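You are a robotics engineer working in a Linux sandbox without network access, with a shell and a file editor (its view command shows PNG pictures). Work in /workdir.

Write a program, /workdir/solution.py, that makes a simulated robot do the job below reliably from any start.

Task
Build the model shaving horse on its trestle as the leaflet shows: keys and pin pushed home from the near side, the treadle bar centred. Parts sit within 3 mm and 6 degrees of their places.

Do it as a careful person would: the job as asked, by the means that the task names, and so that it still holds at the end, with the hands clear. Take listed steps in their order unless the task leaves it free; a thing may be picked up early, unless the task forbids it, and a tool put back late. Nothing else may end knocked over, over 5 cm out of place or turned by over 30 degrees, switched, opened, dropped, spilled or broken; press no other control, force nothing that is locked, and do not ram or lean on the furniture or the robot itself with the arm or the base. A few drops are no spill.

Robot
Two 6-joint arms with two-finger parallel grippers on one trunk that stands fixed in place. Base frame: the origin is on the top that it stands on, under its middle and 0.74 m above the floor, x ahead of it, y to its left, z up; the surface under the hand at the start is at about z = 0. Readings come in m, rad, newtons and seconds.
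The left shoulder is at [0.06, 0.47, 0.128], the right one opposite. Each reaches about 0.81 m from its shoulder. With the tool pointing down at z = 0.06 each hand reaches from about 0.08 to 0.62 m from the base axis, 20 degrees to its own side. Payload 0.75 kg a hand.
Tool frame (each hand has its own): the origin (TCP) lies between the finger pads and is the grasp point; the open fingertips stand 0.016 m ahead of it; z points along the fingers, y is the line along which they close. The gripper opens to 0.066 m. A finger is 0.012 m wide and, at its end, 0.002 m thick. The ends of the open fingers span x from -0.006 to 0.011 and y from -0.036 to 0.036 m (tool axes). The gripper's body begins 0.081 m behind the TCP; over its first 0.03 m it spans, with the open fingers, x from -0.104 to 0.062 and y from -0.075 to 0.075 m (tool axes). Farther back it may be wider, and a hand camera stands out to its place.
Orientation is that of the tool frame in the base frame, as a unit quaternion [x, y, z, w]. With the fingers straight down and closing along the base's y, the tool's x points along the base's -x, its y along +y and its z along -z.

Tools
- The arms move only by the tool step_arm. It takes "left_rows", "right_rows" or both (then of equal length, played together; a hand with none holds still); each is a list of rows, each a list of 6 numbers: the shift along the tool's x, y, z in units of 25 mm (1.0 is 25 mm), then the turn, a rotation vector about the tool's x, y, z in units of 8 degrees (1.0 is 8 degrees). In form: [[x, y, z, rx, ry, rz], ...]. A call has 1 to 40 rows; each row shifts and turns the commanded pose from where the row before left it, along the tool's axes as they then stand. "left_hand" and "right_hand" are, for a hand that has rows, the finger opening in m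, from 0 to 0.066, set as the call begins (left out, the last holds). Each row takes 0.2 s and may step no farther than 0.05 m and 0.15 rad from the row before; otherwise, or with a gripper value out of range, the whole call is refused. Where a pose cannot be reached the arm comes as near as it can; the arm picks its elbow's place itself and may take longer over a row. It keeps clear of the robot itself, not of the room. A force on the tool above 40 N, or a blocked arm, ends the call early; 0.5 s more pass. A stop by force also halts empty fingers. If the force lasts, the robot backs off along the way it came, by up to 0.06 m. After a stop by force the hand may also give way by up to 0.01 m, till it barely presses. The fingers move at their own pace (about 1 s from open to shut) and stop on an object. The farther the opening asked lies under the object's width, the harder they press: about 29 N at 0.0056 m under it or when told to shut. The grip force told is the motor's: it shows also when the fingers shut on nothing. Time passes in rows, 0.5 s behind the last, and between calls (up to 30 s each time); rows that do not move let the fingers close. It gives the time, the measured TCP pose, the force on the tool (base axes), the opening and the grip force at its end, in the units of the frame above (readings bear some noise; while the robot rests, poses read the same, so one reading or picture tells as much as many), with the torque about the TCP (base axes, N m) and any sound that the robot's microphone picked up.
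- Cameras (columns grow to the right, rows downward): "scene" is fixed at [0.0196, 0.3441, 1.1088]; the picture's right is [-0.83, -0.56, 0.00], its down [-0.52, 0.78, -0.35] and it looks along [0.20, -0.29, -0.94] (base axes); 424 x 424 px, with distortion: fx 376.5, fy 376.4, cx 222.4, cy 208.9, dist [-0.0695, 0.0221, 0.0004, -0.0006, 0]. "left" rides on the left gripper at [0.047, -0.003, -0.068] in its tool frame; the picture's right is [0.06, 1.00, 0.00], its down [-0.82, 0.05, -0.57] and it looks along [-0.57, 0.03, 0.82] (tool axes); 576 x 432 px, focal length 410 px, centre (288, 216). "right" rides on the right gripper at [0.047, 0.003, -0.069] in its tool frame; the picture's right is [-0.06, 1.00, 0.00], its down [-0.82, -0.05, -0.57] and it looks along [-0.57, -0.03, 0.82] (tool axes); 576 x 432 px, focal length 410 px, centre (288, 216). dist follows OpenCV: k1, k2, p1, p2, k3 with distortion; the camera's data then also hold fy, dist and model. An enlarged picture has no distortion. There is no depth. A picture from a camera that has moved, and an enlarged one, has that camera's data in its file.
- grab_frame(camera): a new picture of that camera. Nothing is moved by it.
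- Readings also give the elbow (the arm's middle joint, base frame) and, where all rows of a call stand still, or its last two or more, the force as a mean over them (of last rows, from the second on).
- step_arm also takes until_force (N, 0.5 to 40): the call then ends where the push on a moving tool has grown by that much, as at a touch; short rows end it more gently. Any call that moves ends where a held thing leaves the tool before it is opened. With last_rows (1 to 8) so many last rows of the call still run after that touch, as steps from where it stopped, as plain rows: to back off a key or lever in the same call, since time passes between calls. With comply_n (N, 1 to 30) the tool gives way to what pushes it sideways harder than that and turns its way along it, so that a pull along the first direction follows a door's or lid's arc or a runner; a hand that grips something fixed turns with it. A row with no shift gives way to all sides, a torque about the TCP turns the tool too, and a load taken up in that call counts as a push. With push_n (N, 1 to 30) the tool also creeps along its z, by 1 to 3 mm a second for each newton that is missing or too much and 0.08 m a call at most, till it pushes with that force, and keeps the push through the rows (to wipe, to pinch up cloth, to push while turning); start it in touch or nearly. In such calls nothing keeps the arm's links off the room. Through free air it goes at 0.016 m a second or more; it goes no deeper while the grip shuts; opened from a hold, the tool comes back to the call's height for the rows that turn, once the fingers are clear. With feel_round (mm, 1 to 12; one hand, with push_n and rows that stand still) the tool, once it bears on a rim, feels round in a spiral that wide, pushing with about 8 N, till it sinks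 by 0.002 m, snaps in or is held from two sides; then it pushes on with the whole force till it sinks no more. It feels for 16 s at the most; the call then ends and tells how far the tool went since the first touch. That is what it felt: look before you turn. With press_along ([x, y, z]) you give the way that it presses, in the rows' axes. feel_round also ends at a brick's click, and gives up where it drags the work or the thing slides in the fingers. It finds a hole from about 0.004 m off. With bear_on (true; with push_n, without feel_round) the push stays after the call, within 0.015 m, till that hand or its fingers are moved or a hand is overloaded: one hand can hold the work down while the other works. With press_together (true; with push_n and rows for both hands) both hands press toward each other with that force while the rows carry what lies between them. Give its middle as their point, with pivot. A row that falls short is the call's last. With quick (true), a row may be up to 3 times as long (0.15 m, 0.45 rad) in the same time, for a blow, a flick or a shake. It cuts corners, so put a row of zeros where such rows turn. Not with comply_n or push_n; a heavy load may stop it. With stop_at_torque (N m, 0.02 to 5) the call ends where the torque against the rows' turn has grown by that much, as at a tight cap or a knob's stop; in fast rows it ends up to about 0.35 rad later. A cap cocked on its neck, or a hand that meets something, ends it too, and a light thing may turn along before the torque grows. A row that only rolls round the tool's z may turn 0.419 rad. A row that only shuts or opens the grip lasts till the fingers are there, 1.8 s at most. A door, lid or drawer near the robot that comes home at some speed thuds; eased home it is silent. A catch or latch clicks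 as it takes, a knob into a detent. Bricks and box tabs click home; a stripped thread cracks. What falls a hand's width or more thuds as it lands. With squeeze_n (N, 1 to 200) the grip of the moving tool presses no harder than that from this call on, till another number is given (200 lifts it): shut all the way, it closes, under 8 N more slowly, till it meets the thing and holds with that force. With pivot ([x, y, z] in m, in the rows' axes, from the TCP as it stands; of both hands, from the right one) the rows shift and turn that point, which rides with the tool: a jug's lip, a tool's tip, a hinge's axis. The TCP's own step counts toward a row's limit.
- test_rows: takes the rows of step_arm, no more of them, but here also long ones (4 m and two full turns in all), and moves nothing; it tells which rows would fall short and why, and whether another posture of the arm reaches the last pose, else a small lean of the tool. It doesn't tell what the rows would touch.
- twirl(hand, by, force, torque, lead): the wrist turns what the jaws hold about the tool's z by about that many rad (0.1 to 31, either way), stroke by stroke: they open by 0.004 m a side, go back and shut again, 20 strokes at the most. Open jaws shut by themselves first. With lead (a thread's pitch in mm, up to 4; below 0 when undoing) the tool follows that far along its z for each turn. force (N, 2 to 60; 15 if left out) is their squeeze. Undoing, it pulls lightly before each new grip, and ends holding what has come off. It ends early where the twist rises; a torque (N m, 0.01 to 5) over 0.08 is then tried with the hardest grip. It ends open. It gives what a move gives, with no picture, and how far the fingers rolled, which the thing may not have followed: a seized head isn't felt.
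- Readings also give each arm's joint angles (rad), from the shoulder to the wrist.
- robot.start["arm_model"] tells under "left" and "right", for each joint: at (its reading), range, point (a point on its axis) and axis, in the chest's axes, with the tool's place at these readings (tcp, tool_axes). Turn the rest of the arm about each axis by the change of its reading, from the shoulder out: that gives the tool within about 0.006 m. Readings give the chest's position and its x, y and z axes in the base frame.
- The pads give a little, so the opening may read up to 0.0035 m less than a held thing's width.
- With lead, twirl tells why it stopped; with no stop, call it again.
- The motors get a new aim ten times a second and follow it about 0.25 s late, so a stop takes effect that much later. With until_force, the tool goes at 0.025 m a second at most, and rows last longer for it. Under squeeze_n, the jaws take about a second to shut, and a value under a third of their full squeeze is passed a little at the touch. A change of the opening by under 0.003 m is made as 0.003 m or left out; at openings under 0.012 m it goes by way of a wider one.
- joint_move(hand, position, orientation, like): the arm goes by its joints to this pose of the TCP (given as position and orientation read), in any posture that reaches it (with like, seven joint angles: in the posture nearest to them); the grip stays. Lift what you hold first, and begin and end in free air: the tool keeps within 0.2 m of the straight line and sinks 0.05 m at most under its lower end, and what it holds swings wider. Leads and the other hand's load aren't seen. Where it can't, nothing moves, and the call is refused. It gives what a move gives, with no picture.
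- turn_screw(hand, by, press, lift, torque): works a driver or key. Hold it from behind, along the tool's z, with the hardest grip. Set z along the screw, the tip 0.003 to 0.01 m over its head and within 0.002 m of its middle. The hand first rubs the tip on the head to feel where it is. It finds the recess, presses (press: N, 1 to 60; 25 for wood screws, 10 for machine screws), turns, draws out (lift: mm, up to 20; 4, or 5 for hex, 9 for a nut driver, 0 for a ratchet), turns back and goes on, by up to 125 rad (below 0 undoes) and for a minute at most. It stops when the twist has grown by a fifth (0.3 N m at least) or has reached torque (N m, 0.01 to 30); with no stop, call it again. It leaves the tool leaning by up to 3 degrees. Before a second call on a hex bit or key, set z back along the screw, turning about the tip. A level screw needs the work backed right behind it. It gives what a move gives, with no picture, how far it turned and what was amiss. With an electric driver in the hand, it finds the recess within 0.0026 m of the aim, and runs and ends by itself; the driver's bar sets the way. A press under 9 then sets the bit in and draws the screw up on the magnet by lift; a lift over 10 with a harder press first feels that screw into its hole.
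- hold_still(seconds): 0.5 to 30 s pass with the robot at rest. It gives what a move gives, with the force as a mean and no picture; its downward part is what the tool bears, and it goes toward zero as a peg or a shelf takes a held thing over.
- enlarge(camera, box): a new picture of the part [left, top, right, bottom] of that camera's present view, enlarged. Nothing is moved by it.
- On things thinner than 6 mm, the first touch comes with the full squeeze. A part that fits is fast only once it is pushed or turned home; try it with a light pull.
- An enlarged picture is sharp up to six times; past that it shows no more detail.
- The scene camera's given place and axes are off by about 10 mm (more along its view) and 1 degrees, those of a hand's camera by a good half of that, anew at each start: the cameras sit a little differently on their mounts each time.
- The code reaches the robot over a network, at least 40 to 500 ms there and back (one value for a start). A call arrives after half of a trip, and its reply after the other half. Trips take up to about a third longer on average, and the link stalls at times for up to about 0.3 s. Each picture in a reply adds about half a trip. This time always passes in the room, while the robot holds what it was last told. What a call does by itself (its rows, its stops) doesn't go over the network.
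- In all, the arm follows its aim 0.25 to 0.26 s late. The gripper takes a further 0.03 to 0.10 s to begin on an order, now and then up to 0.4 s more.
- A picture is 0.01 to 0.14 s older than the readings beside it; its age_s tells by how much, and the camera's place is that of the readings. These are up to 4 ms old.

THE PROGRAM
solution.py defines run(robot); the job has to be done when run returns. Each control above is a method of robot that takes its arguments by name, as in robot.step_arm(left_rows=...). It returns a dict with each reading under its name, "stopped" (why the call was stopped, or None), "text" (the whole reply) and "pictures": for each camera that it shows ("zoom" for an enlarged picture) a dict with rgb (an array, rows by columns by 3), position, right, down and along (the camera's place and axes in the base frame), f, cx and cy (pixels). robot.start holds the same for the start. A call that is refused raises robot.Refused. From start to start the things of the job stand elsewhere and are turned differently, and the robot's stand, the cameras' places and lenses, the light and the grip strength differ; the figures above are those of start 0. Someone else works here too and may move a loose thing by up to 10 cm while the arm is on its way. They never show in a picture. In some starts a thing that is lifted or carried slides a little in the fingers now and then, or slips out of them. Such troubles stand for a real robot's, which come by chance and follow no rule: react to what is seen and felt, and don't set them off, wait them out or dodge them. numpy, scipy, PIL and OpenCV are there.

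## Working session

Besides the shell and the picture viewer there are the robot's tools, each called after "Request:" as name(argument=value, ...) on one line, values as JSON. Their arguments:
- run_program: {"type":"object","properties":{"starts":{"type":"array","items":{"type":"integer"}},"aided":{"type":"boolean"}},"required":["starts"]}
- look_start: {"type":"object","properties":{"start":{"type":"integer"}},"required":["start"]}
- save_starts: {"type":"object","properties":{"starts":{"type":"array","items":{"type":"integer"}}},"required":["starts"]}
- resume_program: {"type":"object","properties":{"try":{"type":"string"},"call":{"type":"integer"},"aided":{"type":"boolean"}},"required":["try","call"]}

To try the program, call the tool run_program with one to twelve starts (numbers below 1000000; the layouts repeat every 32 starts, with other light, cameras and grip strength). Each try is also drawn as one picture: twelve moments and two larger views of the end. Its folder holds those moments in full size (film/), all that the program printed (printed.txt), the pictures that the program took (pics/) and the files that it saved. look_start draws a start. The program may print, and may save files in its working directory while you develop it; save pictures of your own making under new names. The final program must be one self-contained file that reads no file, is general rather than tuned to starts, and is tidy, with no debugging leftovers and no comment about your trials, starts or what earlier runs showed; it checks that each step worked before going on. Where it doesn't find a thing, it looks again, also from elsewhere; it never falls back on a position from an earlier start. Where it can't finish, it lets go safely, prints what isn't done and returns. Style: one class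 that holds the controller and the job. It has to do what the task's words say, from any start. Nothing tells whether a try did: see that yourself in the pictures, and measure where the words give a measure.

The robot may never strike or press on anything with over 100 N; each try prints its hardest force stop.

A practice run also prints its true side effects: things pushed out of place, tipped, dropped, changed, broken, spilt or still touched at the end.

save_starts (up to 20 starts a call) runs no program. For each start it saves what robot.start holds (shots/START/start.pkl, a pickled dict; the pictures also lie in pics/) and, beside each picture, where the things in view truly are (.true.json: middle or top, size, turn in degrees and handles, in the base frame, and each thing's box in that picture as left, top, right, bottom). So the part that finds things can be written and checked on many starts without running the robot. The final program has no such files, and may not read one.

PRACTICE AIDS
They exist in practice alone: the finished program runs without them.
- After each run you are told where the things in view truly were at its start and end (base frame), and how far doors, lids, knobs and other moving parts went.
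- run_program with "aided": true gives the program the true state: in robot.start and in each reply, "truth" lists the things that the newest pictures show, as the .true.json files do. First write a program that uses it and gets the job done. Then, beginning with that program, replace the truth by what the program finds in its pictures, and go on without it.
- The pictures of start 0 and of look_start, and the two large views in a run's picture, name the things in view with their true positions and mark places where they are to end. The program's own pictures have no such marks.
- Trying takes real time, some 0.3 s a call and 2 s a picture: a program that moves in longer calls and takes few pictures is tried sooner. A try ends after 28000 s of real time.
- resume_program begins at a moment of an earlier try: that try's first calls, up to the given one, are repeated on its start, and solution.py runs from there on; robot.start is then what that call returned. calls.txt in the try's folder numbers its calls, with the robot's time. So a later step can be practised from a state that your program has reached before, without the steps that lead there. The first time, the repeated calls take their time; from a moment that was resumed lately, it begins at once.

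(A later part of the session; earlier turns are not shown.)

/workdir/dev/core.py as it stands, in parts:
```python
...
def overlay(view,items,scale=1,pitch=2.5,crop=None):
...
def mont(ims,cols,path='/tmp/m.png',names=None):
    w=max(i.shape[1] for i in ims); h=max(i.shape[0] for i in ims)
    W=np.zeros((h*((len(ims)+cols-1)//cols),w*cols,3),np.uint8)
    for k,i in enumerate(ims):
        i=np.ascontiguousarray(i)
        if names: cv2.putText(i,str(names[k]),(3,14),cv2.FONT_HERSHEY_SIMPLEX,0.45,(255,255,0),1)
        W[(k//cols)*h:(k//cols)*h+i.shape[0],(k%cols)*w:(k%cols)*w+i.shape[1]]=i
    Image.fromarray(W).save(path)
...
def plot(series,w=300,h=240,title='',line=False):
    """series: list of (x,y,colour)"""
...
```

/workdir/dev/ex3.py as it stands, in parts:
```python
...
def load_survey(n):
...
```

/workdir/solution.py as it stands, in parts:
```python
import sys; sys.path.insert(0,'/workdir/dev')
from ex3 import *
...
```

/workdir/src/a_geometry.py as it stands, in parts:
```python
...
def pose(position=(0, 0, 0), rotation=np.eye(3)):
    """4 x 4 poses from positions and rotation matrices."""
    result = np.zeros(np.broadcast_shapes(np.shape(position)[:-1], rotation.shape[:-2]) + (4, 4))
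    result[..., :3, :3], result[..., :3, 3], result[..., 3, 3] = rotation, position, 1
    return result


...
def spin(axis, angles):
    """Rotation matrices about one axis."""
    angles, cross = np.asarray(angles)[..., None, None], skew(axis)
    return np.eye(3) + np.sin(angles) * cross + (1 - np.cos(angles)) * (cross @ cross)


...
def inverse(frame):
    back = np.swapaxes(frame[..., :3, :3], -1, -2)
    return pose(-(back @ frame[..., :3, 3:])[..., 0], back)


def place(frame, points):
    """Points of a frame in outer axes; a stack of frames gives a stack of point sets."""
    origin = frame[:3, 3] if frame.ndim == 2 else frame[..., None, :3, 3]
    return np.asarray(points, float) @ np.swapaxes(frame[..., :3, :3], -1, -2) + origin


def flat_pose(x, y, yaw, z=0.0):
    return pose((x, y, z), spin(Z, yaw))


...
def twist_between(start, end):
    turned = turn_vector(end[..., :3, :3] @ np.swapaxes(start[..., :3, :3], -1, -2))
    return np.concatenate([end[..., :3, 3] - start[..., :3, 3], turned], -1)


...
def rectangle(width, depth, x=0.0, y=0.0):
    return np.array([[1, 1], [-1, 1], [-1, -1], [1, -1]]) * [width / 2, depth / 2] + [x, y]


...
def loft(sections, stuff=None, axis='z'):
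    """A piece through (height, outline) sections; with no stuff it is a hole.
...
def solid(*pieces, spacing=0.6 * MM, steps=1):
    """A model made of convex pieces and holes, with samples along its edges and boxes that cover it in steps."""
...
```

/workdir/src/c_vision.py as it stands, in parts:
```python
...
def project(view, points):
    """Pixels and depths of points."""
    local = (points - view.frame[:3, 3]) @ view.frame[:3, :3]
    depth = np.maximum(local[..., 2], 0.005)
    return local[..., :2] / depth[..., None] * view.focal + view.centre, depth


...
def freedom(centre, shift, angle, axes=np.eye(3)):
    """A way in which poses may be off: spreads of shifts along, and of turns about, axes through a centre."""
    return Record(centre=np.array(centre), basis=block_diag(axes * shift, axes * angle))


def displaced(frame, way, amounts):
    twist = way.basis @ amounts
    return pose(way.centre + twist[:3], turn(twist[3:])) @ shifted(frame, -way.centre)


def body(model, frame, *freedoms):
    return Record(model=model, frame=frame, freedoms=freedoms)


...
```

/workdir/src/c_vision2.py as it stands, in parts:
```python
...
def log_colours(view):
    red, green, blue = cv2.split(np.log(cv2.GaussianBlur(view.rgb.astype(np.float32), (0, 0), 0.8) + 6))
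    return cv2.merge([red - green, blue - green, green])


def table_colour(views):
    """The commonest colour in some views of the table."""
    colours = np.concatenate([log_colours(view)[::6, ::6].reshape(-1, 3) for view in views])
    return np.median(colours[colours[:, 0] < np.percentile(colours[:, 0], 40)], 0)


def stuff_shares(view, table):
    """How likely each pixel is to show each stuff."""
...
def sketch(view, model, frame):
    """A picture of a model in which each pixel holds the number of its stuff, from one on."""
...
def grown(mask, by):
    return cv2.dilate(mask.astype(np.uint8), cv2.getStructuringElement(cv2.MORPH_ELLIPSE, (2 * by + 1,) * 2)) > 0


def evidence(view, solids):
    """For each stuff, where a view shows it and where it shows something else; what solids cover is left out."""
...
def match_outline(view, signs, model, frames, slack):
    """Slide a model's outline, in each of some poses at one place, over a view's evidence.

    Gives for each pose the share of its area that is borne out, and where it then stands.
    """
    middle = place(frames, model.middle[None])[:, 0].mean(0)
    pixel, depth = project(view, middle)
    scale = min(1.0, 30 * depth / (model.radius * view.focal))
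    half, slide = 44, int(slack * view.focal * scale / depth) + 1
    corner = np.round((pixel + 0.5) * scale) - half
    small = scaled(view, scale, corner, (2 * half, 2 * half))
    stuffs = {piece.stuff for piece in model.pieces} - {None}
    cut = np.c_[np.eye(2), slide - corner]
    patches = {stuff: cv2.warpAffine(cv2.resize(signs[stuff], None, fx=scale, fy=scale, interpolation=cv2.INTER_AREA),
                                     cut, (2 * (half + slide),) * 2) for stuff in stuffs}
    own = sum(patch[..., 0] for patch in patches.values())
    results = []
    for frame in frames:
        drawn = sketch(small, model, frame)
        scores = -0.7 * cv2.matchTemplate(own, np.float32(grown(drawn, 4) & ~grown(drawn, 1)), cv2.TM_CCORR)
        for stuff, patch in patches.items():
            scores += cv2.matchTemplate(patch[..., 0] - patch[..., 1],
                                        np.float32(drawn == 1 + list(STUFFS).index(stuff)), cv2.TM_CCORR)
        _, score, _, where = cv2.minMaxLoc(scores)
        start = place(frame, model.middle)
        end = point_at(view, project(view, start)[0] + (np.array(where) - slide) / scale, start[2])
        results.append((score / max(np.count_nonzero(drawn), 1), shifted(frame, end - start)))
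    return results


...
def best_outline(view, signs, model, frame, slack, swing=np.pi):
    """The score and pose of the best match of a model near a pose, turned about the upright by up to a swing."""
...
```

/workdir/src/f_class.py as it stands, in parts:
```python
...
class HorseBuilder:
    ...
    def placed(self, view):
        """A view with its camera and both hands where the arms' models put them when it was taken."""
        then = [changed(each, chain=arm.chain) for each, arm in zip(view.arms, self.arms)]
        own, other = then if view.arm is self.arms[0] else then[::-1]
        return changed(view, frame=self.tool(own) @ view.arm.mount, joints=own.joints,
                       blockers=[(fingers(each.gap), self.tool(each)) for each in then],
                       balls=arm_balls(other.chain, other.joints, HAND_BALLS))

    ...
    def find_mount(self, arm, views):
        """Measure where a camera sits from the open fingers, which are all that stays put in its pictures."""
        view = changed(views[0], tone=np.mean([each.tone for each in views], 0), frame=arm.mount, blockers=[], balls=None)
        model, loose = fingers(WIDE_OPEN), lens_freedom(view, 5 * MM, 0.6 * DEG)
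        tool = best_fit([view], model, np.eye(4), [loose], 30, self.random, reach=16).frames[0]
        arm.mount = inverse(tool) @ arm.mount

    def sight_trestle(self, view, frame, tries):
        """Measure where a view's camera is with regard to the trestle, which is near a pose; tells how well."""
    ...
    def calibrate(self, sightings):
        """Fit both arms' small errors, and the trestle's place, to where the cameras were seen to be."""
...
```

View /tmp/m.png

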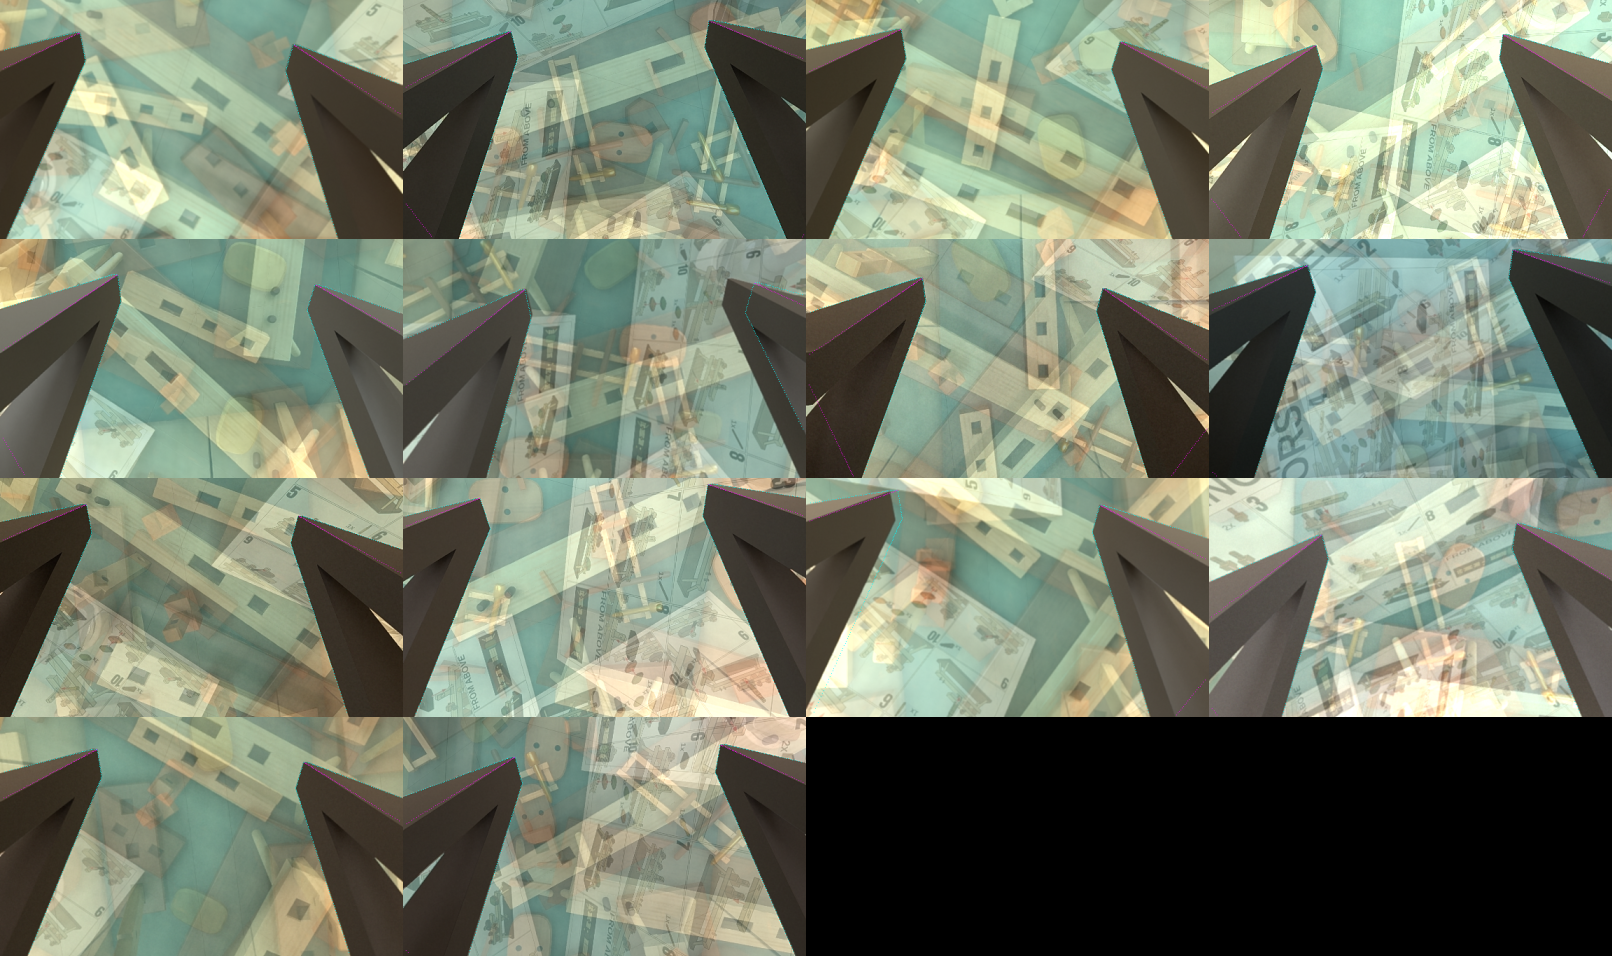

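```bash
cd /workdir; python3 - <<'E'
p='/workdir/src/c_vision2.py'; s=open(p).read()
old=s[s.index("    results = []\n    for attempt in range(tries)"):]
new='''    best = None
    for attempt in range(tries):
        start = best.frames[0] if attempt % 2 else frame
        for each in freedoms if attempt else ():
            start = displaced(start, each, random.uniform(0.2, 1) * random.normal(size=6))
        result = fit(views, [body(model, start, *freedoms)], others, reach)
        result.merit = result.hits.sum() * result.shares[0]
        if best is None or result.merit > best.merit:
            best = result
    return best
'''
s=s.replace(old,new)
open(p,'w').write(s)
p='/workdir/src/f_class.py'; s=open(p).read()
s=s.replace("[loose], 30, self.random, reach=16)","[loose], 150, self.random, reach=16)")
open(p,'w').write(s)
E
cat > /tmp/v.py <<'E'
import sys; sys.path.insert(0,'/workdir/dev')
from ex3 import *
ims=[]; out={}
for n in (36,50,63,48,45,59,52):
    e,V,T=load_survey(n); V=[v for v in V if v.tag!='finger']
    for a in e.arms:
        m0=a.mount; own=[v for v in V if v.arm is a]
        e.find_mount(a,[v for v in own if v.tag=='survey'])
        a.table=table_colour(own)
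        print(n,a.name,twist_between(m0,a.mount)*np.repeat([1000,1/DEG],3))
    V=[e.placed(v) for v in V]
    for v in V: v.shares=stuff_shares(v,v.arm.table)
    tr=[t for t in T if 'trestle' in t['name']][0]; F=flat_pose(*tr['centre'][:2],tr['yaw']*DEG)
    S=[]; t=time.time()
    for v in V:
        if v.tag!='trestle': continue
        sg=evidence(v,[])
        sc,f=best_outline(v,sg,TRESTLE.model,flat_pose(0.35,0,0),0.15)
        r=[e.sight_trestle(v,f@h,8) for h in TRESTLE.alike]
        k=int(np.argmax([x.hits*x.share for x in r])); g=f@TRESTLE.alike[k]
        print(f'  {sc:.2f}',(twist_between(F,g)*np.repeat([1000,1/DEG],3))[[0,1,5]].round(),[f'{x.share:.2f}/{x.hits:.0f}' for x in r],end=';')
        S.append(r[k])
    e.trestle.frame=F
    res=e.calibrate(S).reshape(-1,6); print('\n',time.time()-t,np.linalg.norm(res,axis=1).round(1),twist_between(F,e.trestle.frame)*np.repeat([1000,1/DEG],3))
E
timeout 500 python3 /tmp/v.py
```

```text
36 left [ 1.7979  2.5123  3.884  -0.6984 -0.1888 -0.5722]
36 right [-1.9766 -0.4633 -5.6049  0.0741 -0.0479 -0.2484]
  -0.00 [-173. -255.   48.] ['0.06/3', '0.05/2'];  0.09 [ -6. -16.   6.] ['0.86/544', '0.73/444'];  -0.07 [-50. 192.  60.] ['0.15/47', '0.12/41'];  0.04 [-18. -29.   3.] ['0.84/472', '0.73/417'];  -0.00 [-148. -315.   42.] ['0.00/0', '0.38/11'];  0.08 [ 40. -26.   6.] ['0.84/413', '0.69/338'];  0.12 [20.  9. -3.] ['0.85/413', '0.69/368'];  0.10 [ 19. -23.  -3.] ['0.83/500', '0.73/446'];  0.35 [ 18. -16.  -0.] ['0.74/426', '0.87/477'];  0.01 [ 2. -2. -3.] ['0.87/537', '0.77/454'];  0.18 [13. -1.  0.] ['0.84/556', '0.74/499'];  0.32 [ 20. -15.   0.] ['0.89/422', '0.75/354'];
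 6.248219728469849 [ 76.5   3.  225.6   3.3  76.1   4.8   0.6   1.    1.5   1.1   0.6   1.1] [-3.4793  8.0272  0.      0.      0.      1.0055]
50 left [-1.2939 -0.6444  5.4987  0.3677  0.0482  0.0719]
50 right [ 4.246   1.2424 -7.9545 -0.1377 -0.1591  0.0674]
  0.00 [ 138. -388.   88.] ['0.00/0', '0.25/3'];  -0.01 [ 16. -25.  -2.] ['0.86/531', '0.75/457'];  -0.07 [ -44.  201. -134.] ['0.16/52', '0.15/66'];  0.02 [  8. 147.  -2.] ['0.64/292', '0.56/259'];  0.00 [-206.   87. -173.] ['0.10/9', '0.14/7'];  -0.23 [  -5.  143. -173.] ['0.50/185', '0.34/142'];  -0.00 [-67. 271. 130.] ['0.20/1', '0.20/1'];  -0.10 [ -90. -232.  133.] ['0.24/70', '0.22/67'];  0.32 [ -2. -26.   1.] ['0.87/475', '0.78/434'];  0.00 [-136. -282. -137.] ['0.00/0', '0.19/1'];  0.01 [  5. -48.  -2.] ['0.72/538', '0.74/552'];  0.08 [ -6. -31.  -2.] ['0.89/419', '0.74/359'];
 5.364386558532715 [ 110.4   19.   642.    96.1  390.  1039.   114.5  585.2    8.8   72.1   38.3   11.2] [-1.9799 -5.8923  0.      0.      0.     -0.2549]
63 left [ 2.3414 -5.6159 -1.6384  0.0881 -0.2073  0.3613]
63 right [ 5.1932 -4.5294 -1.1142  0.7151  0.4756  0.237 ]
  0.00 [-346.  -43. -130.] ['0.11/15', '0.00/0'];  0.00 [ -90. -362. -112.] ['0.38/2', '0.49/2'];  -0.01 [-337.  -49.  -16.] ['0.06/3', '0.12/23'];  -0.00 [-378. -108. -160.] ['0.50/6', '0.55/8'];  0.00 [-154. -299.   35.] ['0.00/0', '0.00/0'];  0.17 [ 16. -29.   2.] ['0.86/471', '0.75/410'];  -0.00 [-318.   75.  137.] ['0.00/0', '0.00/0'];  -0.01 [-336.  -25.   38.] ['0.01/0', '0.01/1'];  0.19 [40. 12. -7.] ['0.72/433', '0.67/387'];  0.00 [-297. -174. -133.] ['0.00/0', '0.00/0'];  0.20 [29. 25. -4.] ['0.60/384', '0.56/327'];  -0.05 [ -13. -176.  176.] ['0.49/166', '0.41/150'];
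 4.749436140060425 [334.8 139.4  89.8 180.2  45.4  30.3  76.8 109.9  17.1  71.7  24.3 854.7] [-3.9729 10.0671  0.      0.      0.     -2.1112]
48 left [  8.7568  -0.6435 -10.3329   0.3818  -0.1988  -0.052 ]
48 right [-3.4892 -2.1849 -3.3449 -0.3194 -0.4509  0.8408]
  0.00 [ 370. -300.  -64.] ['0.00/0', '0.49/7'];  -0.09 [-7. -1. -4.] ['0.88/516', '0.80/427'];  0.00 [ 428. -114.   -4.] ['0.43/11', '0.42/10'];  0.00 [ 294.  237. -148.] ['0.00/0', '0.00/0'];  0.00 [ 446. -346.  -52.] ['0.00/0', '0.00/0'];  -0.06 [ 95. 227. -37.] ['0.23/66', '0.22/62'];  -0.00 [ 364.  274. -145.] ['0.29/8', '0.32/11'];  -0.01 [436.  48. -28.] ['0.23/5', '0.22/4'];  0.03 [14.  9.  5.] ['0.86/476', '0.60/360'];  -0.00 [ 417. -103.  -25.] ['0.00/0', '0.00/0'];  0.00 [487. 194. 170.] ['0.00/0', '0.00/0'];  -0.01 [   7. -130.   -1.] ['0.40/142', '0.39/132'];
 4.914930820465088 [ 70.6   4.1 103.9  83.8  68.3 133.1 140.6  59.6  43.4  30.6 112.2  80.2] [-32.6214  32.5366   0.       0.       0.      -3.5768]
45 left [-2.2428  1.8017  1.9019 -0.4252 -0.0518 -0.0167]
45 right [-5.841   2.767   4.7765 -0.2762 -1.0364  0.0221]
  -0.00 [ -40. -301. -118.] ['0.19/6', '0.17/7'];  0.20 [24. 20. -1.] ['0.91/522', '0.79/461'];  -0.03 [  20.  238. -175.] ['0.67/204', '0.69/251'];  0.01 [ 18. 153.  -1.] ['0.64/320', '0.60/328'];  -0.01 [-150. -270. -139.] ['0.32/9', '0.25/14'];  -0.13 [-5. -8.  2.] ['0.54/250', '0.47/225'];  0.17 [-10.   6.  -1.] ['0.75/552', '0.86/602'];  0.15 [-1. 17. -1.] ['0.85/516', '0.73/445'];  0.20 [ 2.  3. -1.] ['0.91/460', '0.80/403'];  -0.01 [ 13. 212.  -1.] ['0.60/227', '0.58/237'];  0.07 [-13.   6.   2.] ['0.84/628', '0.72/567'];  0.17 [-5.  6. -1.] ['0.89/420', '0.72/347'];
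 6.779250860214233 [128.9  63.6 733.9  11.7 186.9 166.5   1.4   1.2   4.  172.1   1.5   1.8] [-10.1857  11.2665   0.       0.       0.       3.3176]
59 left [-3.0927  5.2615 -0.2943 -0.1759 -0.4288 -0.4593]
59 right [ 4.9412 -3.9566 -2.9647 -0.0788  0.7764  0.4007]
  -0.01 [ 332. -295.  -63.] ['0.44/13', '0.35/18'];  -0.10 [ -5. -23.  -0.] ['0.65/347', '0.79/428'];  -0.07 [ -29.  167. -150.] ['0.17/57', '0.16/68'];  0.00 [326. -16. -30.] ['0.44/6', '0.00/0'];  -0.01 [ 448. -330.  -57.] ['0.20/1', '0.39/12'];  -0.15 [ 24. -46.   3.] ['0.79/391', '0.63/310'];  -0.00 [ 442.  107. -174.] ['0.29/7', '0.17/2'];  0.05 [14. -5.  0.] ['0.81/483', '0.71/421'];  0.18 [18. -1.  0.] ['0.75/470', '0.62/394'];  -0.00 [ 245. -261.  -30.] ['0.68/6', '0.67/9'];  0.02 [  21. -157.    0.] ['0.61/338', '0.63/312'];  0.20 [ 20. -15.   0.] ['0.77/412', '0.50/271'];
 6.021617650985718 [ 73.6 121.9 574.   10.6  73.6 125.  137.4   6.5   5.7 111.6 136.8   3.7] [-1.5412 20.9761  0.      0.      0.      0.437 ]
52 left [ 0.5199 -0.0279  1.475  -0.0463 -0.3566 -0.3621]
52 right [ 2.2361 -2.7841 -0.945   0.6632 -0.3507  0.7287]
  -0.00 [ 336. -253.  -50.] ['0.44/14', '0.50/17'];  0.03 [  5. -21.   4.] ['0.75/372', '0.88/441'];  -0.00 [ 400.  -42. -161.] ['0.52/13', '0.47/12'];  -0.00 [ 92. 342.  58.] ['0.01/0', '0.00/0'];  -0.00 [ 458. -277.  151.] ['0.60/3', '0.46/2'];  -0.10 [139. 203. -62.] ['0.22/66', '0.24/66'];  0.00 [213. 353.  52.] ['0.00/0', '0.00/0'];  0.05 [-0. 18.  1.] ['0.83/501', '0.73/435'];  0.14 [   8.   37. -179.] ['0.57/333', '0.60/369'];  -0.00 [ 371.  -78. -179.] ['0.16/3', '0.42/15'];  0.02 [  -8. -148. -179.] ['0.64/360', '0.68/354'];  0.16 [  12.   53. -179.] ['0.57/290', '0.76/412'];
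 5.704872369766235 [  56.   457.8  126.6  169.8  114.7  228.1   90.8 1009.9  194.    45.2   79.1  216. ] [-250.3734  -45.5673    0.       -0.       -0.     -110.1008]
```

```bash
cd /workdir; cat >> dev/ex3.py <<'E'
NAMES={'trestle':TRESTLE,'leaflet':LEAFLET,'block':BLOCK,'rest':PIN_REST,'riser':RISER,'bridge':BRIDGE,'lever':LEVER,'head':HEAD,'board':SEAT,'pad':PAD,'key':KEY,'pin':PIN,'bar':BAR}
def truth_solids(T):
    out=[]
    for t in T:
        k=NAMES.get(t['name'].split()[-1])
        if k is None: continue
        R=spin(Z,t['yaw']*DEG)
        if k is KEY: R=R@KEY_SLOPE[:3,:3]
        if k is LEAFLET: R=R
        if k is RISER and t['tilt']>20: R=R@spin(Y,np.pi/2)
        f=pose(np.array(t['centre'])-R@k.model.middle,R)
        out.append((k,f,t))
    return out
def calibrated(n):
    e,V,T=load_survey(n); V=[v for v in V if v.tag!='finger']
    c=pickle.load(open(f'/tmp/cal{n}.pkl','rb'))
    for a,(m,ch) in zip(e.arms,c[0]): a.mount,a.chain=m,ch; a.table=table_colour([v for v in V if v.arm is a])
    e.trestle.frame=c[1]
    return e,[e.placed(v) for v in V],T
E
cat > /tmp/v.py <<'E'
import sys; sys.path.insert(0,'/workdir/dev')
from ex3 import *
for n in map(int,sys.argv[1:]):
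    e,V,T=load_survey(n); V=[v for v in V if v.tag!='finger']
    for a in e.arms: e.find_mount(a,[v for v in V if v.arm is a and v.tag=='survey'])
    tr=[t for t in T if 'trestle' in t['name']][0]; F=flat_pose(*tr['centre'][:2],tr['yaw']*DEG)
    e.trestle.frame=F; t=time.time()
    for tries,tags in ((24,['trestle']),(4,['trestle','survey'])):
        V=[e.placed(v) for v in V]
        S=[e.sight_trestle(v,e.trestle.frame,tries) for v in V if v.tag in tags]
        print(n,[f'{x.share:.2f}' for x in S])
        S=[x for x in S if x.share>0.7 and x.hits>150]
        res=e.calibrate(S).reshape(-1,6); print('   ',round(time.time()-t),np.linalg.norm(res,axis=1).round(1),twist_between(F,e.trestle.frame)*np.repeat([1000,1/DEG],3))
    for a in e.arms: print('    ',twist_between(a.drawn.base,a.chain.base)*np.repeat([1000,1/DEG],3).round(1),(a.chain.offsets/DEG).round(1),(twist_between(at(x=3.3),a.chain.flange)*np.repeat([1000,1/DEG],3)).round(1))
    pickle.dump(([(a.mount,a.chain) for a in e.arms],e.trestle.frame),open(f'/tmp/cal{n}.pkl','wb'))
E
export OMP_NUM_THREADS=1 OPENBLAS_NUM_THREADS=1; (timeout 500 python3 /tmp/v.py 36 50 63 48 > /tmp/o1 &  timeout 500 python3 /tmp/v.py 45 59 52 > /tmp/o2; wait); cat /tmp/o1 /tmp/o2 | sed "s/'//g; s/  */ /g"
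```

```text
36 [0.87, 0.86, 0.81, 0.84, 0.88, 0.85, 0.85, 0.83, 0.87, 0.87, 0.84, 0.89]
 9 [1.2 2.2 0.9 1.8 1.9 1.1 0.5 1.1 1.7 1. 0.7 0.9] [-1.0912 2.9754 0. 0. 0. 0.0494]
36 [0.77, 0.97, 0.79, 0.86, 0.88, 0.87, 0.86, 0.81, 0.84, 0.88, 0.84, 0.84, 0.78, 0.85, 0.87, 0.87, 0.85, 0.83, 0.87, 0.87, 0.84, 0.89]
 12 [5.5 1.8 0.5 3.3 1.9 2. 2.1 1.3 2.8 1.9 0.9 0.6 1.9 1.5 1.2 0.7 0.9] [-2.5719 3.3368 0. 0. 0. 0.0574]
 [-0.2675 0.2057 1.1654 0.7345 0.4128 -0.6527] [ 0.7 -0.1 -0.4 -4.7 1.3 -1.5] [-0.5 -0.3 -0.5 0.3 0.3 3. ]
 [ 0.2729 -0.2071 0.6853 -0.8705 1.3181 -0.5542] [-0.6 -1.1 -1. 3.2 1.7 -0.8] [ 0.5 -0.1 -1.4 -0.2 0.3 -1.4]
50 [0.86, 0.86, 0.86, 0.82, 0.86, 0.84, 0.85, 0.83, 0.76, 0.87, 0.85, 0.89]
 9 [ 1. 1.8 1.3 0.9 0.8 1.5 1.2 1.2 11.1 1.4 1.9 1.2] [3.6736 2.4609 0. 0. 0. 0.7018]
50 [0.78, 0.80, 0.87, 0.87, 0.95, 0.86, 0.86, 0.86, 0.82, 0.86, 0.84, 0.85, 0.39, 0.86, 0.86, 0.83, 0.85, 0.83, 0.87, 0.87, 0.85, 0.89]
 12 [2.6 1.1 1. 2.2 1.7 1.2 0.6 2. 1.9 0.9 1.8 1.2 1.7 1.8 1. 1.7 1.7] [1.8194 2.6272 0. 0. 0. 0.7679]
 [0.3375 0.8735 3.0596 0.0141 0.4564 0.8977] [-0.9 0.3 -0.3 2.5 2.2 0.3] [-0.6 0.3 0.6 -0.2 0.6 -0.6]
 [-0.3308 -0.8741 2.8322 -0.8697 0.185 0.3936] [ 0.4 0.3 -0.5 -0.5 -2.3 -0.7] [ 1. -0. -1.9 0.1 -0. -1.3]
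63 [0.84, 0.87, 0.85, 0.84, 0.86, 0.86, 0.85, 0.81, 0.80, 0.82, 0.79, 0.77]
 9 [1.8 3.1 0.9 2.3 1.3 1.5 1.6 2. 1.6 1.8 1.6 1.8] [ 2.4188 -0.4103 0. 0. 0. -0.7891]
63 [0.91, 0.67, 0.87, 0.76, 0.91, 0.84, 0.87, 0.85, 0.84, 0.85, 0.86, 0.75, 0.78, 0.81, 0.80, 0.73, 0.85, 0.81, 0.80, 0.82, 0.80, 0.77]
 11 [1.7 2.2 2.4 2.6 1. 2.6 1.5 1.7 2.2 1.6 1.1 2.5 1.7 1.8 1.8 1.7] [ 1.6579 -0.3275 0. 0. 0. -0.8852]
 [-0.3246 1.7322 2.1015 0.4728 0.6958 -0.3995] [ 0.4 0.1 -0.9 -1.9 -0. 0.1] [-0.5 0.4 0.1 -0.3 0.4 -0.1]
 [ 0.3273 -1.7325 0.5546 -0.6919 1.0654 -0.9942] [-1. -0.9 -0.3 4.4 1.6 -0.9] [-0.4 -0.5 -1. -0.5 0.2 -1.6]
48 [0.87, 0.88, 0.90, 0.88, 0.87, 0.83, 0.86, 0.83, 0.53, 0.39, 0.80, 0.89]
 9 [1.2 2.4 0.9 0.8 2.3 1.1 1. 1. 1.1 1.6] [ 9.5181 1.7174 0. 0. 0. -0.4205]
48 [0.85, 0.00, 0.64, 0.83, 0.89, 0.87, 0.88, 0.90, 0.88, 0.87, 0.83, 0.80, 0.63, 0.74, 0.82, 0.86, 0.86, 0.83, 0.87, 0.86, 0.80, 0.89]
 11 [0.7 2.2 1.3 2.7 1.6 0.8 2.4 1.1 1.7 1.1 0.9 1.5 1.9 1.2 1.2 1. 1.2] [ 8.2747 1.5571 0. 0. 0. -0.3308]
 [-0.1352 2.0748 1.2031 0.1401 0.2831 -0.1801] [ 0.2 -0.4 0.4 -1.3 -2.8 1. ] [ 0.7 -0.8 -2. -0.2 -0. -1.8]
 [ 0.1396 -2.0741 0.4251 -0.4068 0.5661 -0.3533] [-0.4 -0.7 0.2 3. -3. 1.3] [ 0.2 0.1 -3.1 -0.1 0.5 2.4]
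45 [0.67, 0.70, 0.88, 0.85, 0.86, 0.62, 0.86, 0.85, 0.91, 0.83, 0.84, 0.89]
 9 [0.3 0.3 0.4 0.6 1. 2.4 1.5 0.8 1.5] [ 3.9265 -2.8878 0. 0. 0. 0.0816]
45 [0.86, 0.67, 0.86, 0.84, 0.95, 0.85, 0.91, 0.88, 0.85, 0.86, 0.83, 0.83, 0.00, 0.86, 0.87, 0.86, 0.86, 0.85, 0.91, 0.83, 0.84, 0.89]
 11 [2.4 1. 1. 2. 1.4 0.6 0.7 2.2 1.1 1.1 0.6 1.2 2.3 2. 0.7 1.5] [ 5.1653 -4.3935 0. 0. 0. -0.1561]
 [0.0607 1.2282 3.084 0.1899 0.4656 0.3953] [-0.4 0.1 -0.4 3.2 -1.6 -0.8] [-0.4 -0.6 -0.6 0.1 0.5 1.6]
 [-0.0651 -1.2225 2.1469 -0.6387 0.6538 -0.0657] [-0.1 -0.2 -0.5 -1.6 0.1 0.1] [ 0.3 -0. 0.3 0.4 0.8 0.1]
59 [0.68, 0.79, 0.83, 0.83, 0.82, 0.79, 0.79, 0.81, 0.75, 0.82, 0.79, 0.77]
 9 [2.6 1.6 0.8 1.8 1.1 1.1 1.2 3. 1.3 1.3 1.2] [-4.0255 2.2058 0. 0. 0. 0.0334]
59 [0.76, 0.70, 0.83, 0.84, 0.83, 0.83, 0.79, 0.83, 0.83, 0.82, 0.79, 0.78, 0.91, 0.78, 0.85, 0.73, 0.79, 0.81, 0.75, 0.82, 0.79, 0.77]
 11 [1.7 2.3 1.7 2.5 1.7 1.1 2.2 1.6 3.5 1.1 2.6 1.3 1.8 2.6 1.8 1.1 0.9] [-5.3021 2.1154 0. 0. 0. 0.0277]
 [-0.1739 2.8708 3.3763 0.7055 0.8629 -0.2109] [ 0.2 -0.3 -0.4 -1.8 2.2 0.2] [-1.2 0.2 1.8 0.5 0.2 -0.3]
 [ 0.1785 -2.8703 1.2197 -0.6894 0.4214 -0.4565] [-0.5 -0.2 -0.4 2.8 1.7 -0.3] [-0.1 -0.3 -0.6 -0.3 -0.1 -0.5]
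52 [0.83, 0.88, 0.86, 0.84, 0.82, 0.81, 0.83, 0.83, 0.85, 0.84, 0.81, 0.86]
 9 [0.8 2.7 1.5 1. 1.3 1.1 1.2 0.9 1.2 0.8 1.1 1.5] [-3.9331 0.6823 0. 0. 0. 0.7129]
52 [0.77, 0.00, 0.69, 0.84, 0.85, 0.83, 0.88, 0.86, 0.84, 0.82, 0.81, 0.81, 0.00, 0.81, 0.84, 0.88, 0.82, 0.83, 0.85, 0.84, 0.81, 0.86]
 11 [1.6 0.9 1.3 2.2 1.7 1.1 2.1 1.7 1.6 1.8 0.9 1. 1.3 1.3 1. 1.7 1.7] [-5.4537 0.5773 0. 0. 0. 0.7397]
 [ 0.0076 1.1528 2.5207 0.9237 0.0719 -0.1783] [ 0.2 -0.3 0.3 -1.4 1.5 -0.5] [-0.3 -0.6 -0.3 0.1 0.2 0.9]
 [-0.0021 -1.1524 1.0635 -0.4804 0.5674 0.1633] [ 0.2 -0.6 0.2 -0.6 0.8 0.3] [-0.3 -0.6 -0.3 -0.2 0.3 0.6]
```

```bash
cd /workdir; cat > /tmp/v.py <<'E'
import sys; sys.path.insert(0,'/workdir/dev')
from ex3 import *
D={s:[] for s in list(STUFFS)+['wall']}; rng=np.random.default_rng(0); ims=[]
for n in (36,50,63,48,45,59,52):
    e,V,T=calibrated(n); S=truth_solids(T)
    F=[f for k,f,t in S if k is TRESTLE][0]; G=e.trestle.frame@inverse(F)
    S=[(k,G@f,t) for k,f,t in S]
    for v in V:
        C=log_colours(v)-v.arm.table
        lab=np.zeros(v.size[::-1],int); ident=lab.copy()
        for i,(k,f,t) in sorted(enumerate(S),key=lambda x:x[1][2]['foot_top_z'][1]):
            if project(v,place(f,k.model.corners))[1].min()<0.03: continue
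            d=sketch(v,k.model,f); lab[d>0]=d[d>0]; ident[d>0]=i+1
        fg=sum(sketch(v,*b) for b in v.blockers[v.arm is e.arms[1]:][:1])>0
        yy,xx=np.mgrid[:432,:576]; ray=np.dstack([(xx-v.centre[0])/v.focal,(yy-v.centre[1])/v.focal,np.ones_like(xx)])@v.frame[:3,:3].T
        P=v.frame[:3,3]+ray*(-v.frame[2,3]/np.minimum(ray[...,2],-.01))[...,None]
        free=~grown(lab>0,8)&~grown(fg,8)
        M={'table':free&(P[...,0]>0.16)&(P[...,0]<0.6)&(abs(P[...,1])<0.54),'dark':~grown(~fg,5),'wall':free&((P[...,0]>0.8)|(P[...,1]>0.7))&(P[...,1]>0.1)&(P[...,0]>0.2)}
        for j,s in enumerate(STUFFS):
            if s in M: continue
            for i in np.unique(ident[lab==j+1]):
                m=~grown(~((lab==j+1)&(ident==i)),2)&~grown(fg,6)
                c=C[m]
                if len(c)>10: D[s].append(c[rng.choice(len(c),min(len(c),60))])
        for s,m in M.items():
            c=C[m]
            if len(c)>10: D[s].append(c[rng.choice(len(c),100)])
        if n in(36,48) and v.tag=='survey' and len(ims)<12 and v.arm.name==('left' if n==36 else 'right'): ims.append(overlay(v,[(k.model,f) for k,f,t in S],pitch=2))
D={s:np.concatenate(c) for s,c in D.items()}; pickle.dump(D,open('/tmp/D.pkl','wb'))
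for s,c in D.items(): print(s,len(c),np.median(c,0).round(2),((np.percentile(c,84,axis=0)-np.percentile(c,16,axis=0))/2).round(2))
col=dict(table=(0,150,150),maple=(230,190,60),cherry=(255,60,0),walnut=(110,50,20),brass=(150,150,0),leather=(0,200,0),dark=(0,0,0),paper=(170,170,255),wall=(255,0,255))
P=[]
for a,b in ((0,1),(0,2),(1,2)):
    P.append(plot([(c[::len(c)//350,a],c[::len(c)//350,b],col[s]) for s,c in D.items()],600,560,f'{a},{b}'))
mont(P,3); mont(ims[:3]+ims[5:8],3,'/tmp/m2.png')
E
timeout 500 python3 /tmp/v.py
```

```text
table 15400 [-0. -0. -0.] [0.02 0.01 0.13]
maple 19967 [ 0.47 -0.24  0.47] [0.04 0.05 0.37]
cherry 7945 [ 0.79 -0.36 -0.26] [0.05 0.08 0.35]
walnut 24624 [ 0.59 -0.16 -0.42] [0.07 0.07 0.28]
brass 3323 [ 0.57 -0.76  0.15] [0.11 0.31 0.35]
leather 4020 [ 0.26 -0.37  0.11] [0.02 0.02 0.14]
dark 15400 [ 0.39 -0.08 -0.97] [0.05 0.09 0.32]
paper 7320 [ 0.37 -0.03  0.6 ] [0.05 0.06 0.32]
wall 4400 [ 0.46 -0.21  0.24] [0.03 0.03 0.21]
```

View /tmp/m.png

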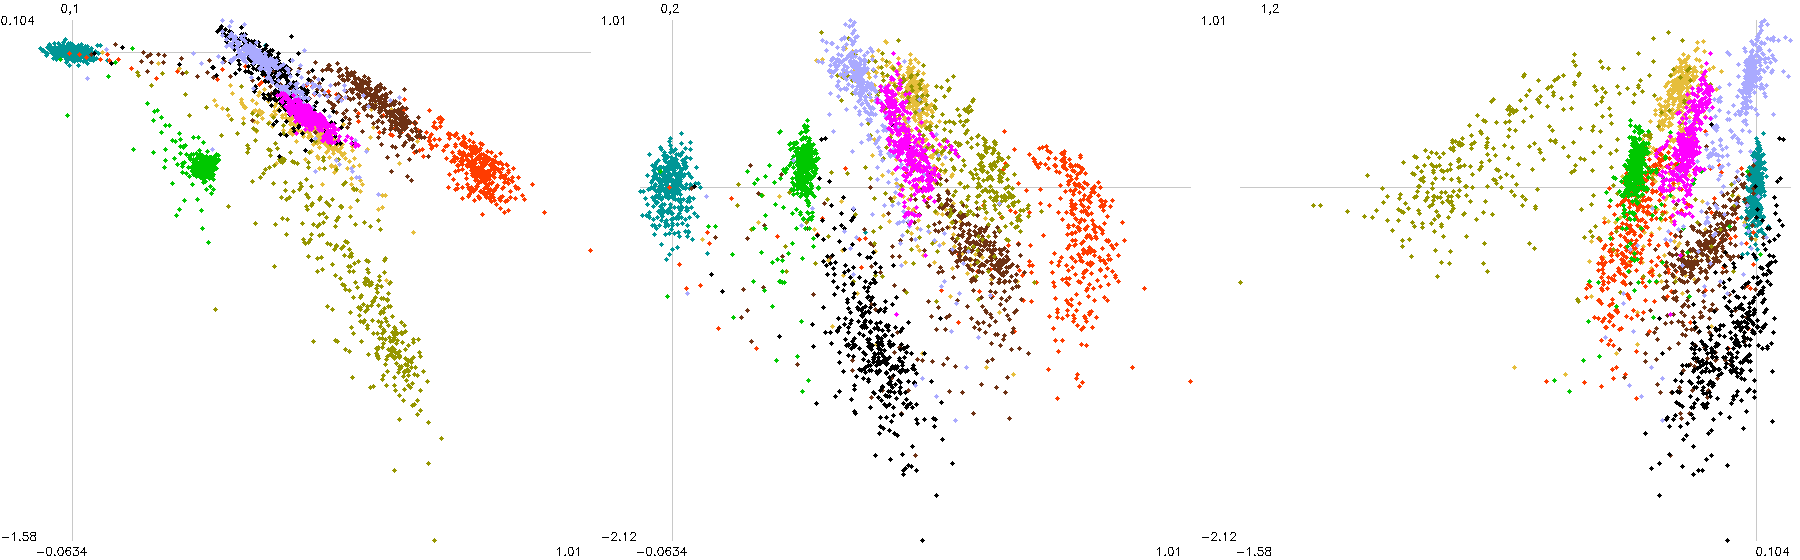

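View /tmp/m2.png

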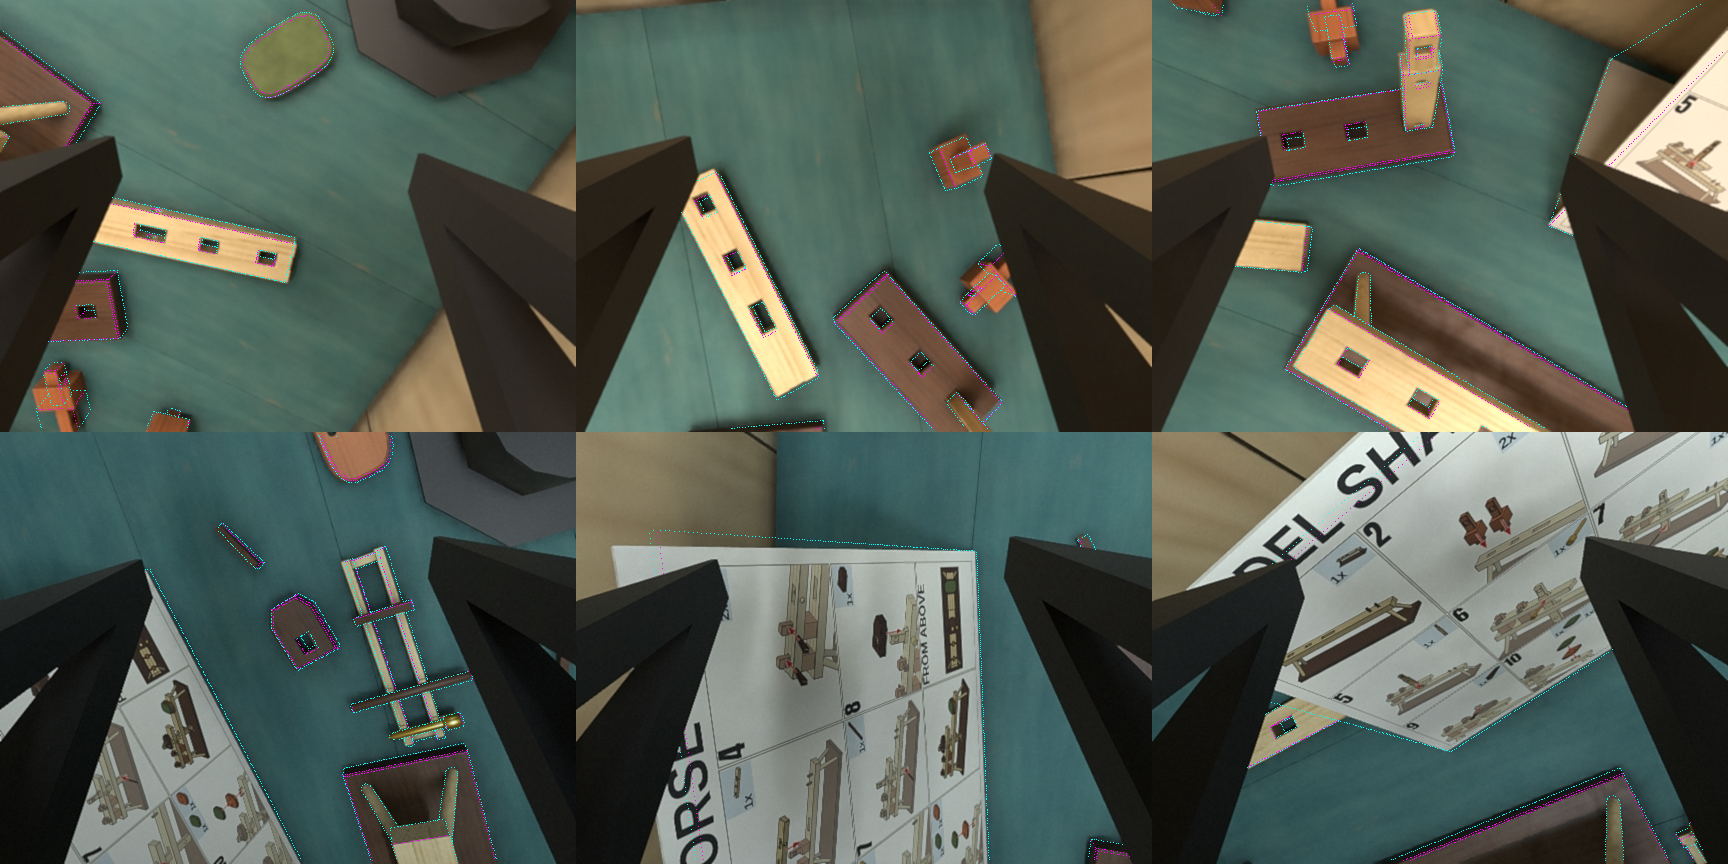

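```bash
cd /workdir; cat > /tmp/v.py <<'E'
import sys; sys.path.insert(0,'/workdir/dev')
from ex3 import *
D=pickle.load(open('/tmp/D.pkl','rb'))
for s,c in D.items():
    c=np.c_[c[:,0]+0.7*c[:,1],c[:,1:]]; print(s,np.percentile(c,[5,16,50,84,95],axis=0).T.round(2).tolist())
data=[]
for n in (36,50,63,48,45,59,52):
    e,V,T=calibrated(n); S=truth_solids(T)
    F=[f for k,f,t in S if k is TRESTLE][0]; G=e.trestle.frame@inverse(F)
    k,f,t=[s for s in S if s[0] is LEAFLET][0]; data.append((V,G@f))
print(t)
for y in range(30,75,8):
    o=[]
    for z in (255,260,265,270):
        m=solid(loft([(0, rectangle(420, 193)), (z, rectangle(420, 2, 0, y))], 'paper'),spacing=2*MM)
        o.append(sum(fit(V,[body(m,f,freedom(f[:3,3],[3*MM,3*MM,0],[0,0,DEG]))],reach=6).hits.sum() for V,f in data))
    print(y,np.round(o))
E
timeout 500 python3 /tmp/v.py
```

```text
table [[-0.04, -0.02, -0.0, 0.02, 0.03], [-0.02, -0.01, -0.0, 0.01, 0.02], [-0.24, -0.14, -0.0, 0.12, 0.2]]
maple [[0.21, 0.26, 0.29, 0.31, 0.33], [-0.39, -0.31, -0.24, -0.2, -0.17], [-0.48, -0.08, 0.47, 0.66, 0.74]]
cherry [[0.4, 0.48, 0.53, 0.57, 0.58], [-0.48, -0.43, -0.36, -0.28, -0.18], [-0.87, -0.62, -0.26, 0.07, 0.18]]
walnut [[0.25, 0.4, 0.48, 0.5, 0.51], [-0.28, -0.23, -0.16, -0.09, -0.04], [-1.1, -0.74, -0.42, -0.19, -0.04]]
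brass [[-0.13, -0.07, 0.03, 0.16, 0.24], [-1.09, -0.99, -0.76, -0.37, -0.2], [-0.32, -0.14, 0.15, 0.56, 0.72]]
leather [[-0.05, -0.02, -0.0, 0.02, 0.03], [-0.41, -0.39, -0.37, -0.35, -0.3], [-0.38, -0.07, 0.11, 0.22, 0.32]]
dark [[0.26, 0.3, 0.34, 0.37, 0.39], [-0.23, -0.18, -0.08, 0.0, 0.04], [-1.47, -1.26, -0.97, -0.62, -0.37]]
paper [[0.29, 0.33, 0.35, 0.37, 0.41], [-0.21, -0.12, -0.03, 0.0, 0.04], [-0.37, 0.12, 0.6, 0.76, 0.87]]
wall [[0.29, 0.3, 0.31, 0.33, 0.34], [-0.28, -0.24, -0.21, -0.17, -0.15], [-0.05, 0.08, 0.24, 0.49, 0.6]]
{'name': 'leaflet', 'centre': [0.585, -0.21, 0.133], 'size': [0.42, 0.193, 0.265], 'yaw': -93.0, 'tilt': 0, 'foot_top_z': [0.0, 0.265]}
30 [6280. 6275. 6181. 6137.]
38 [6512. 6421. 6349. 6263.]
46 [6877. 6759. 6623. 6424.]
54 [6857. 7033. 6977. 6766.]
62 [6388. 6473. 6682. 6863.]
70 [6263. 6320. 6337. 6451.]
```

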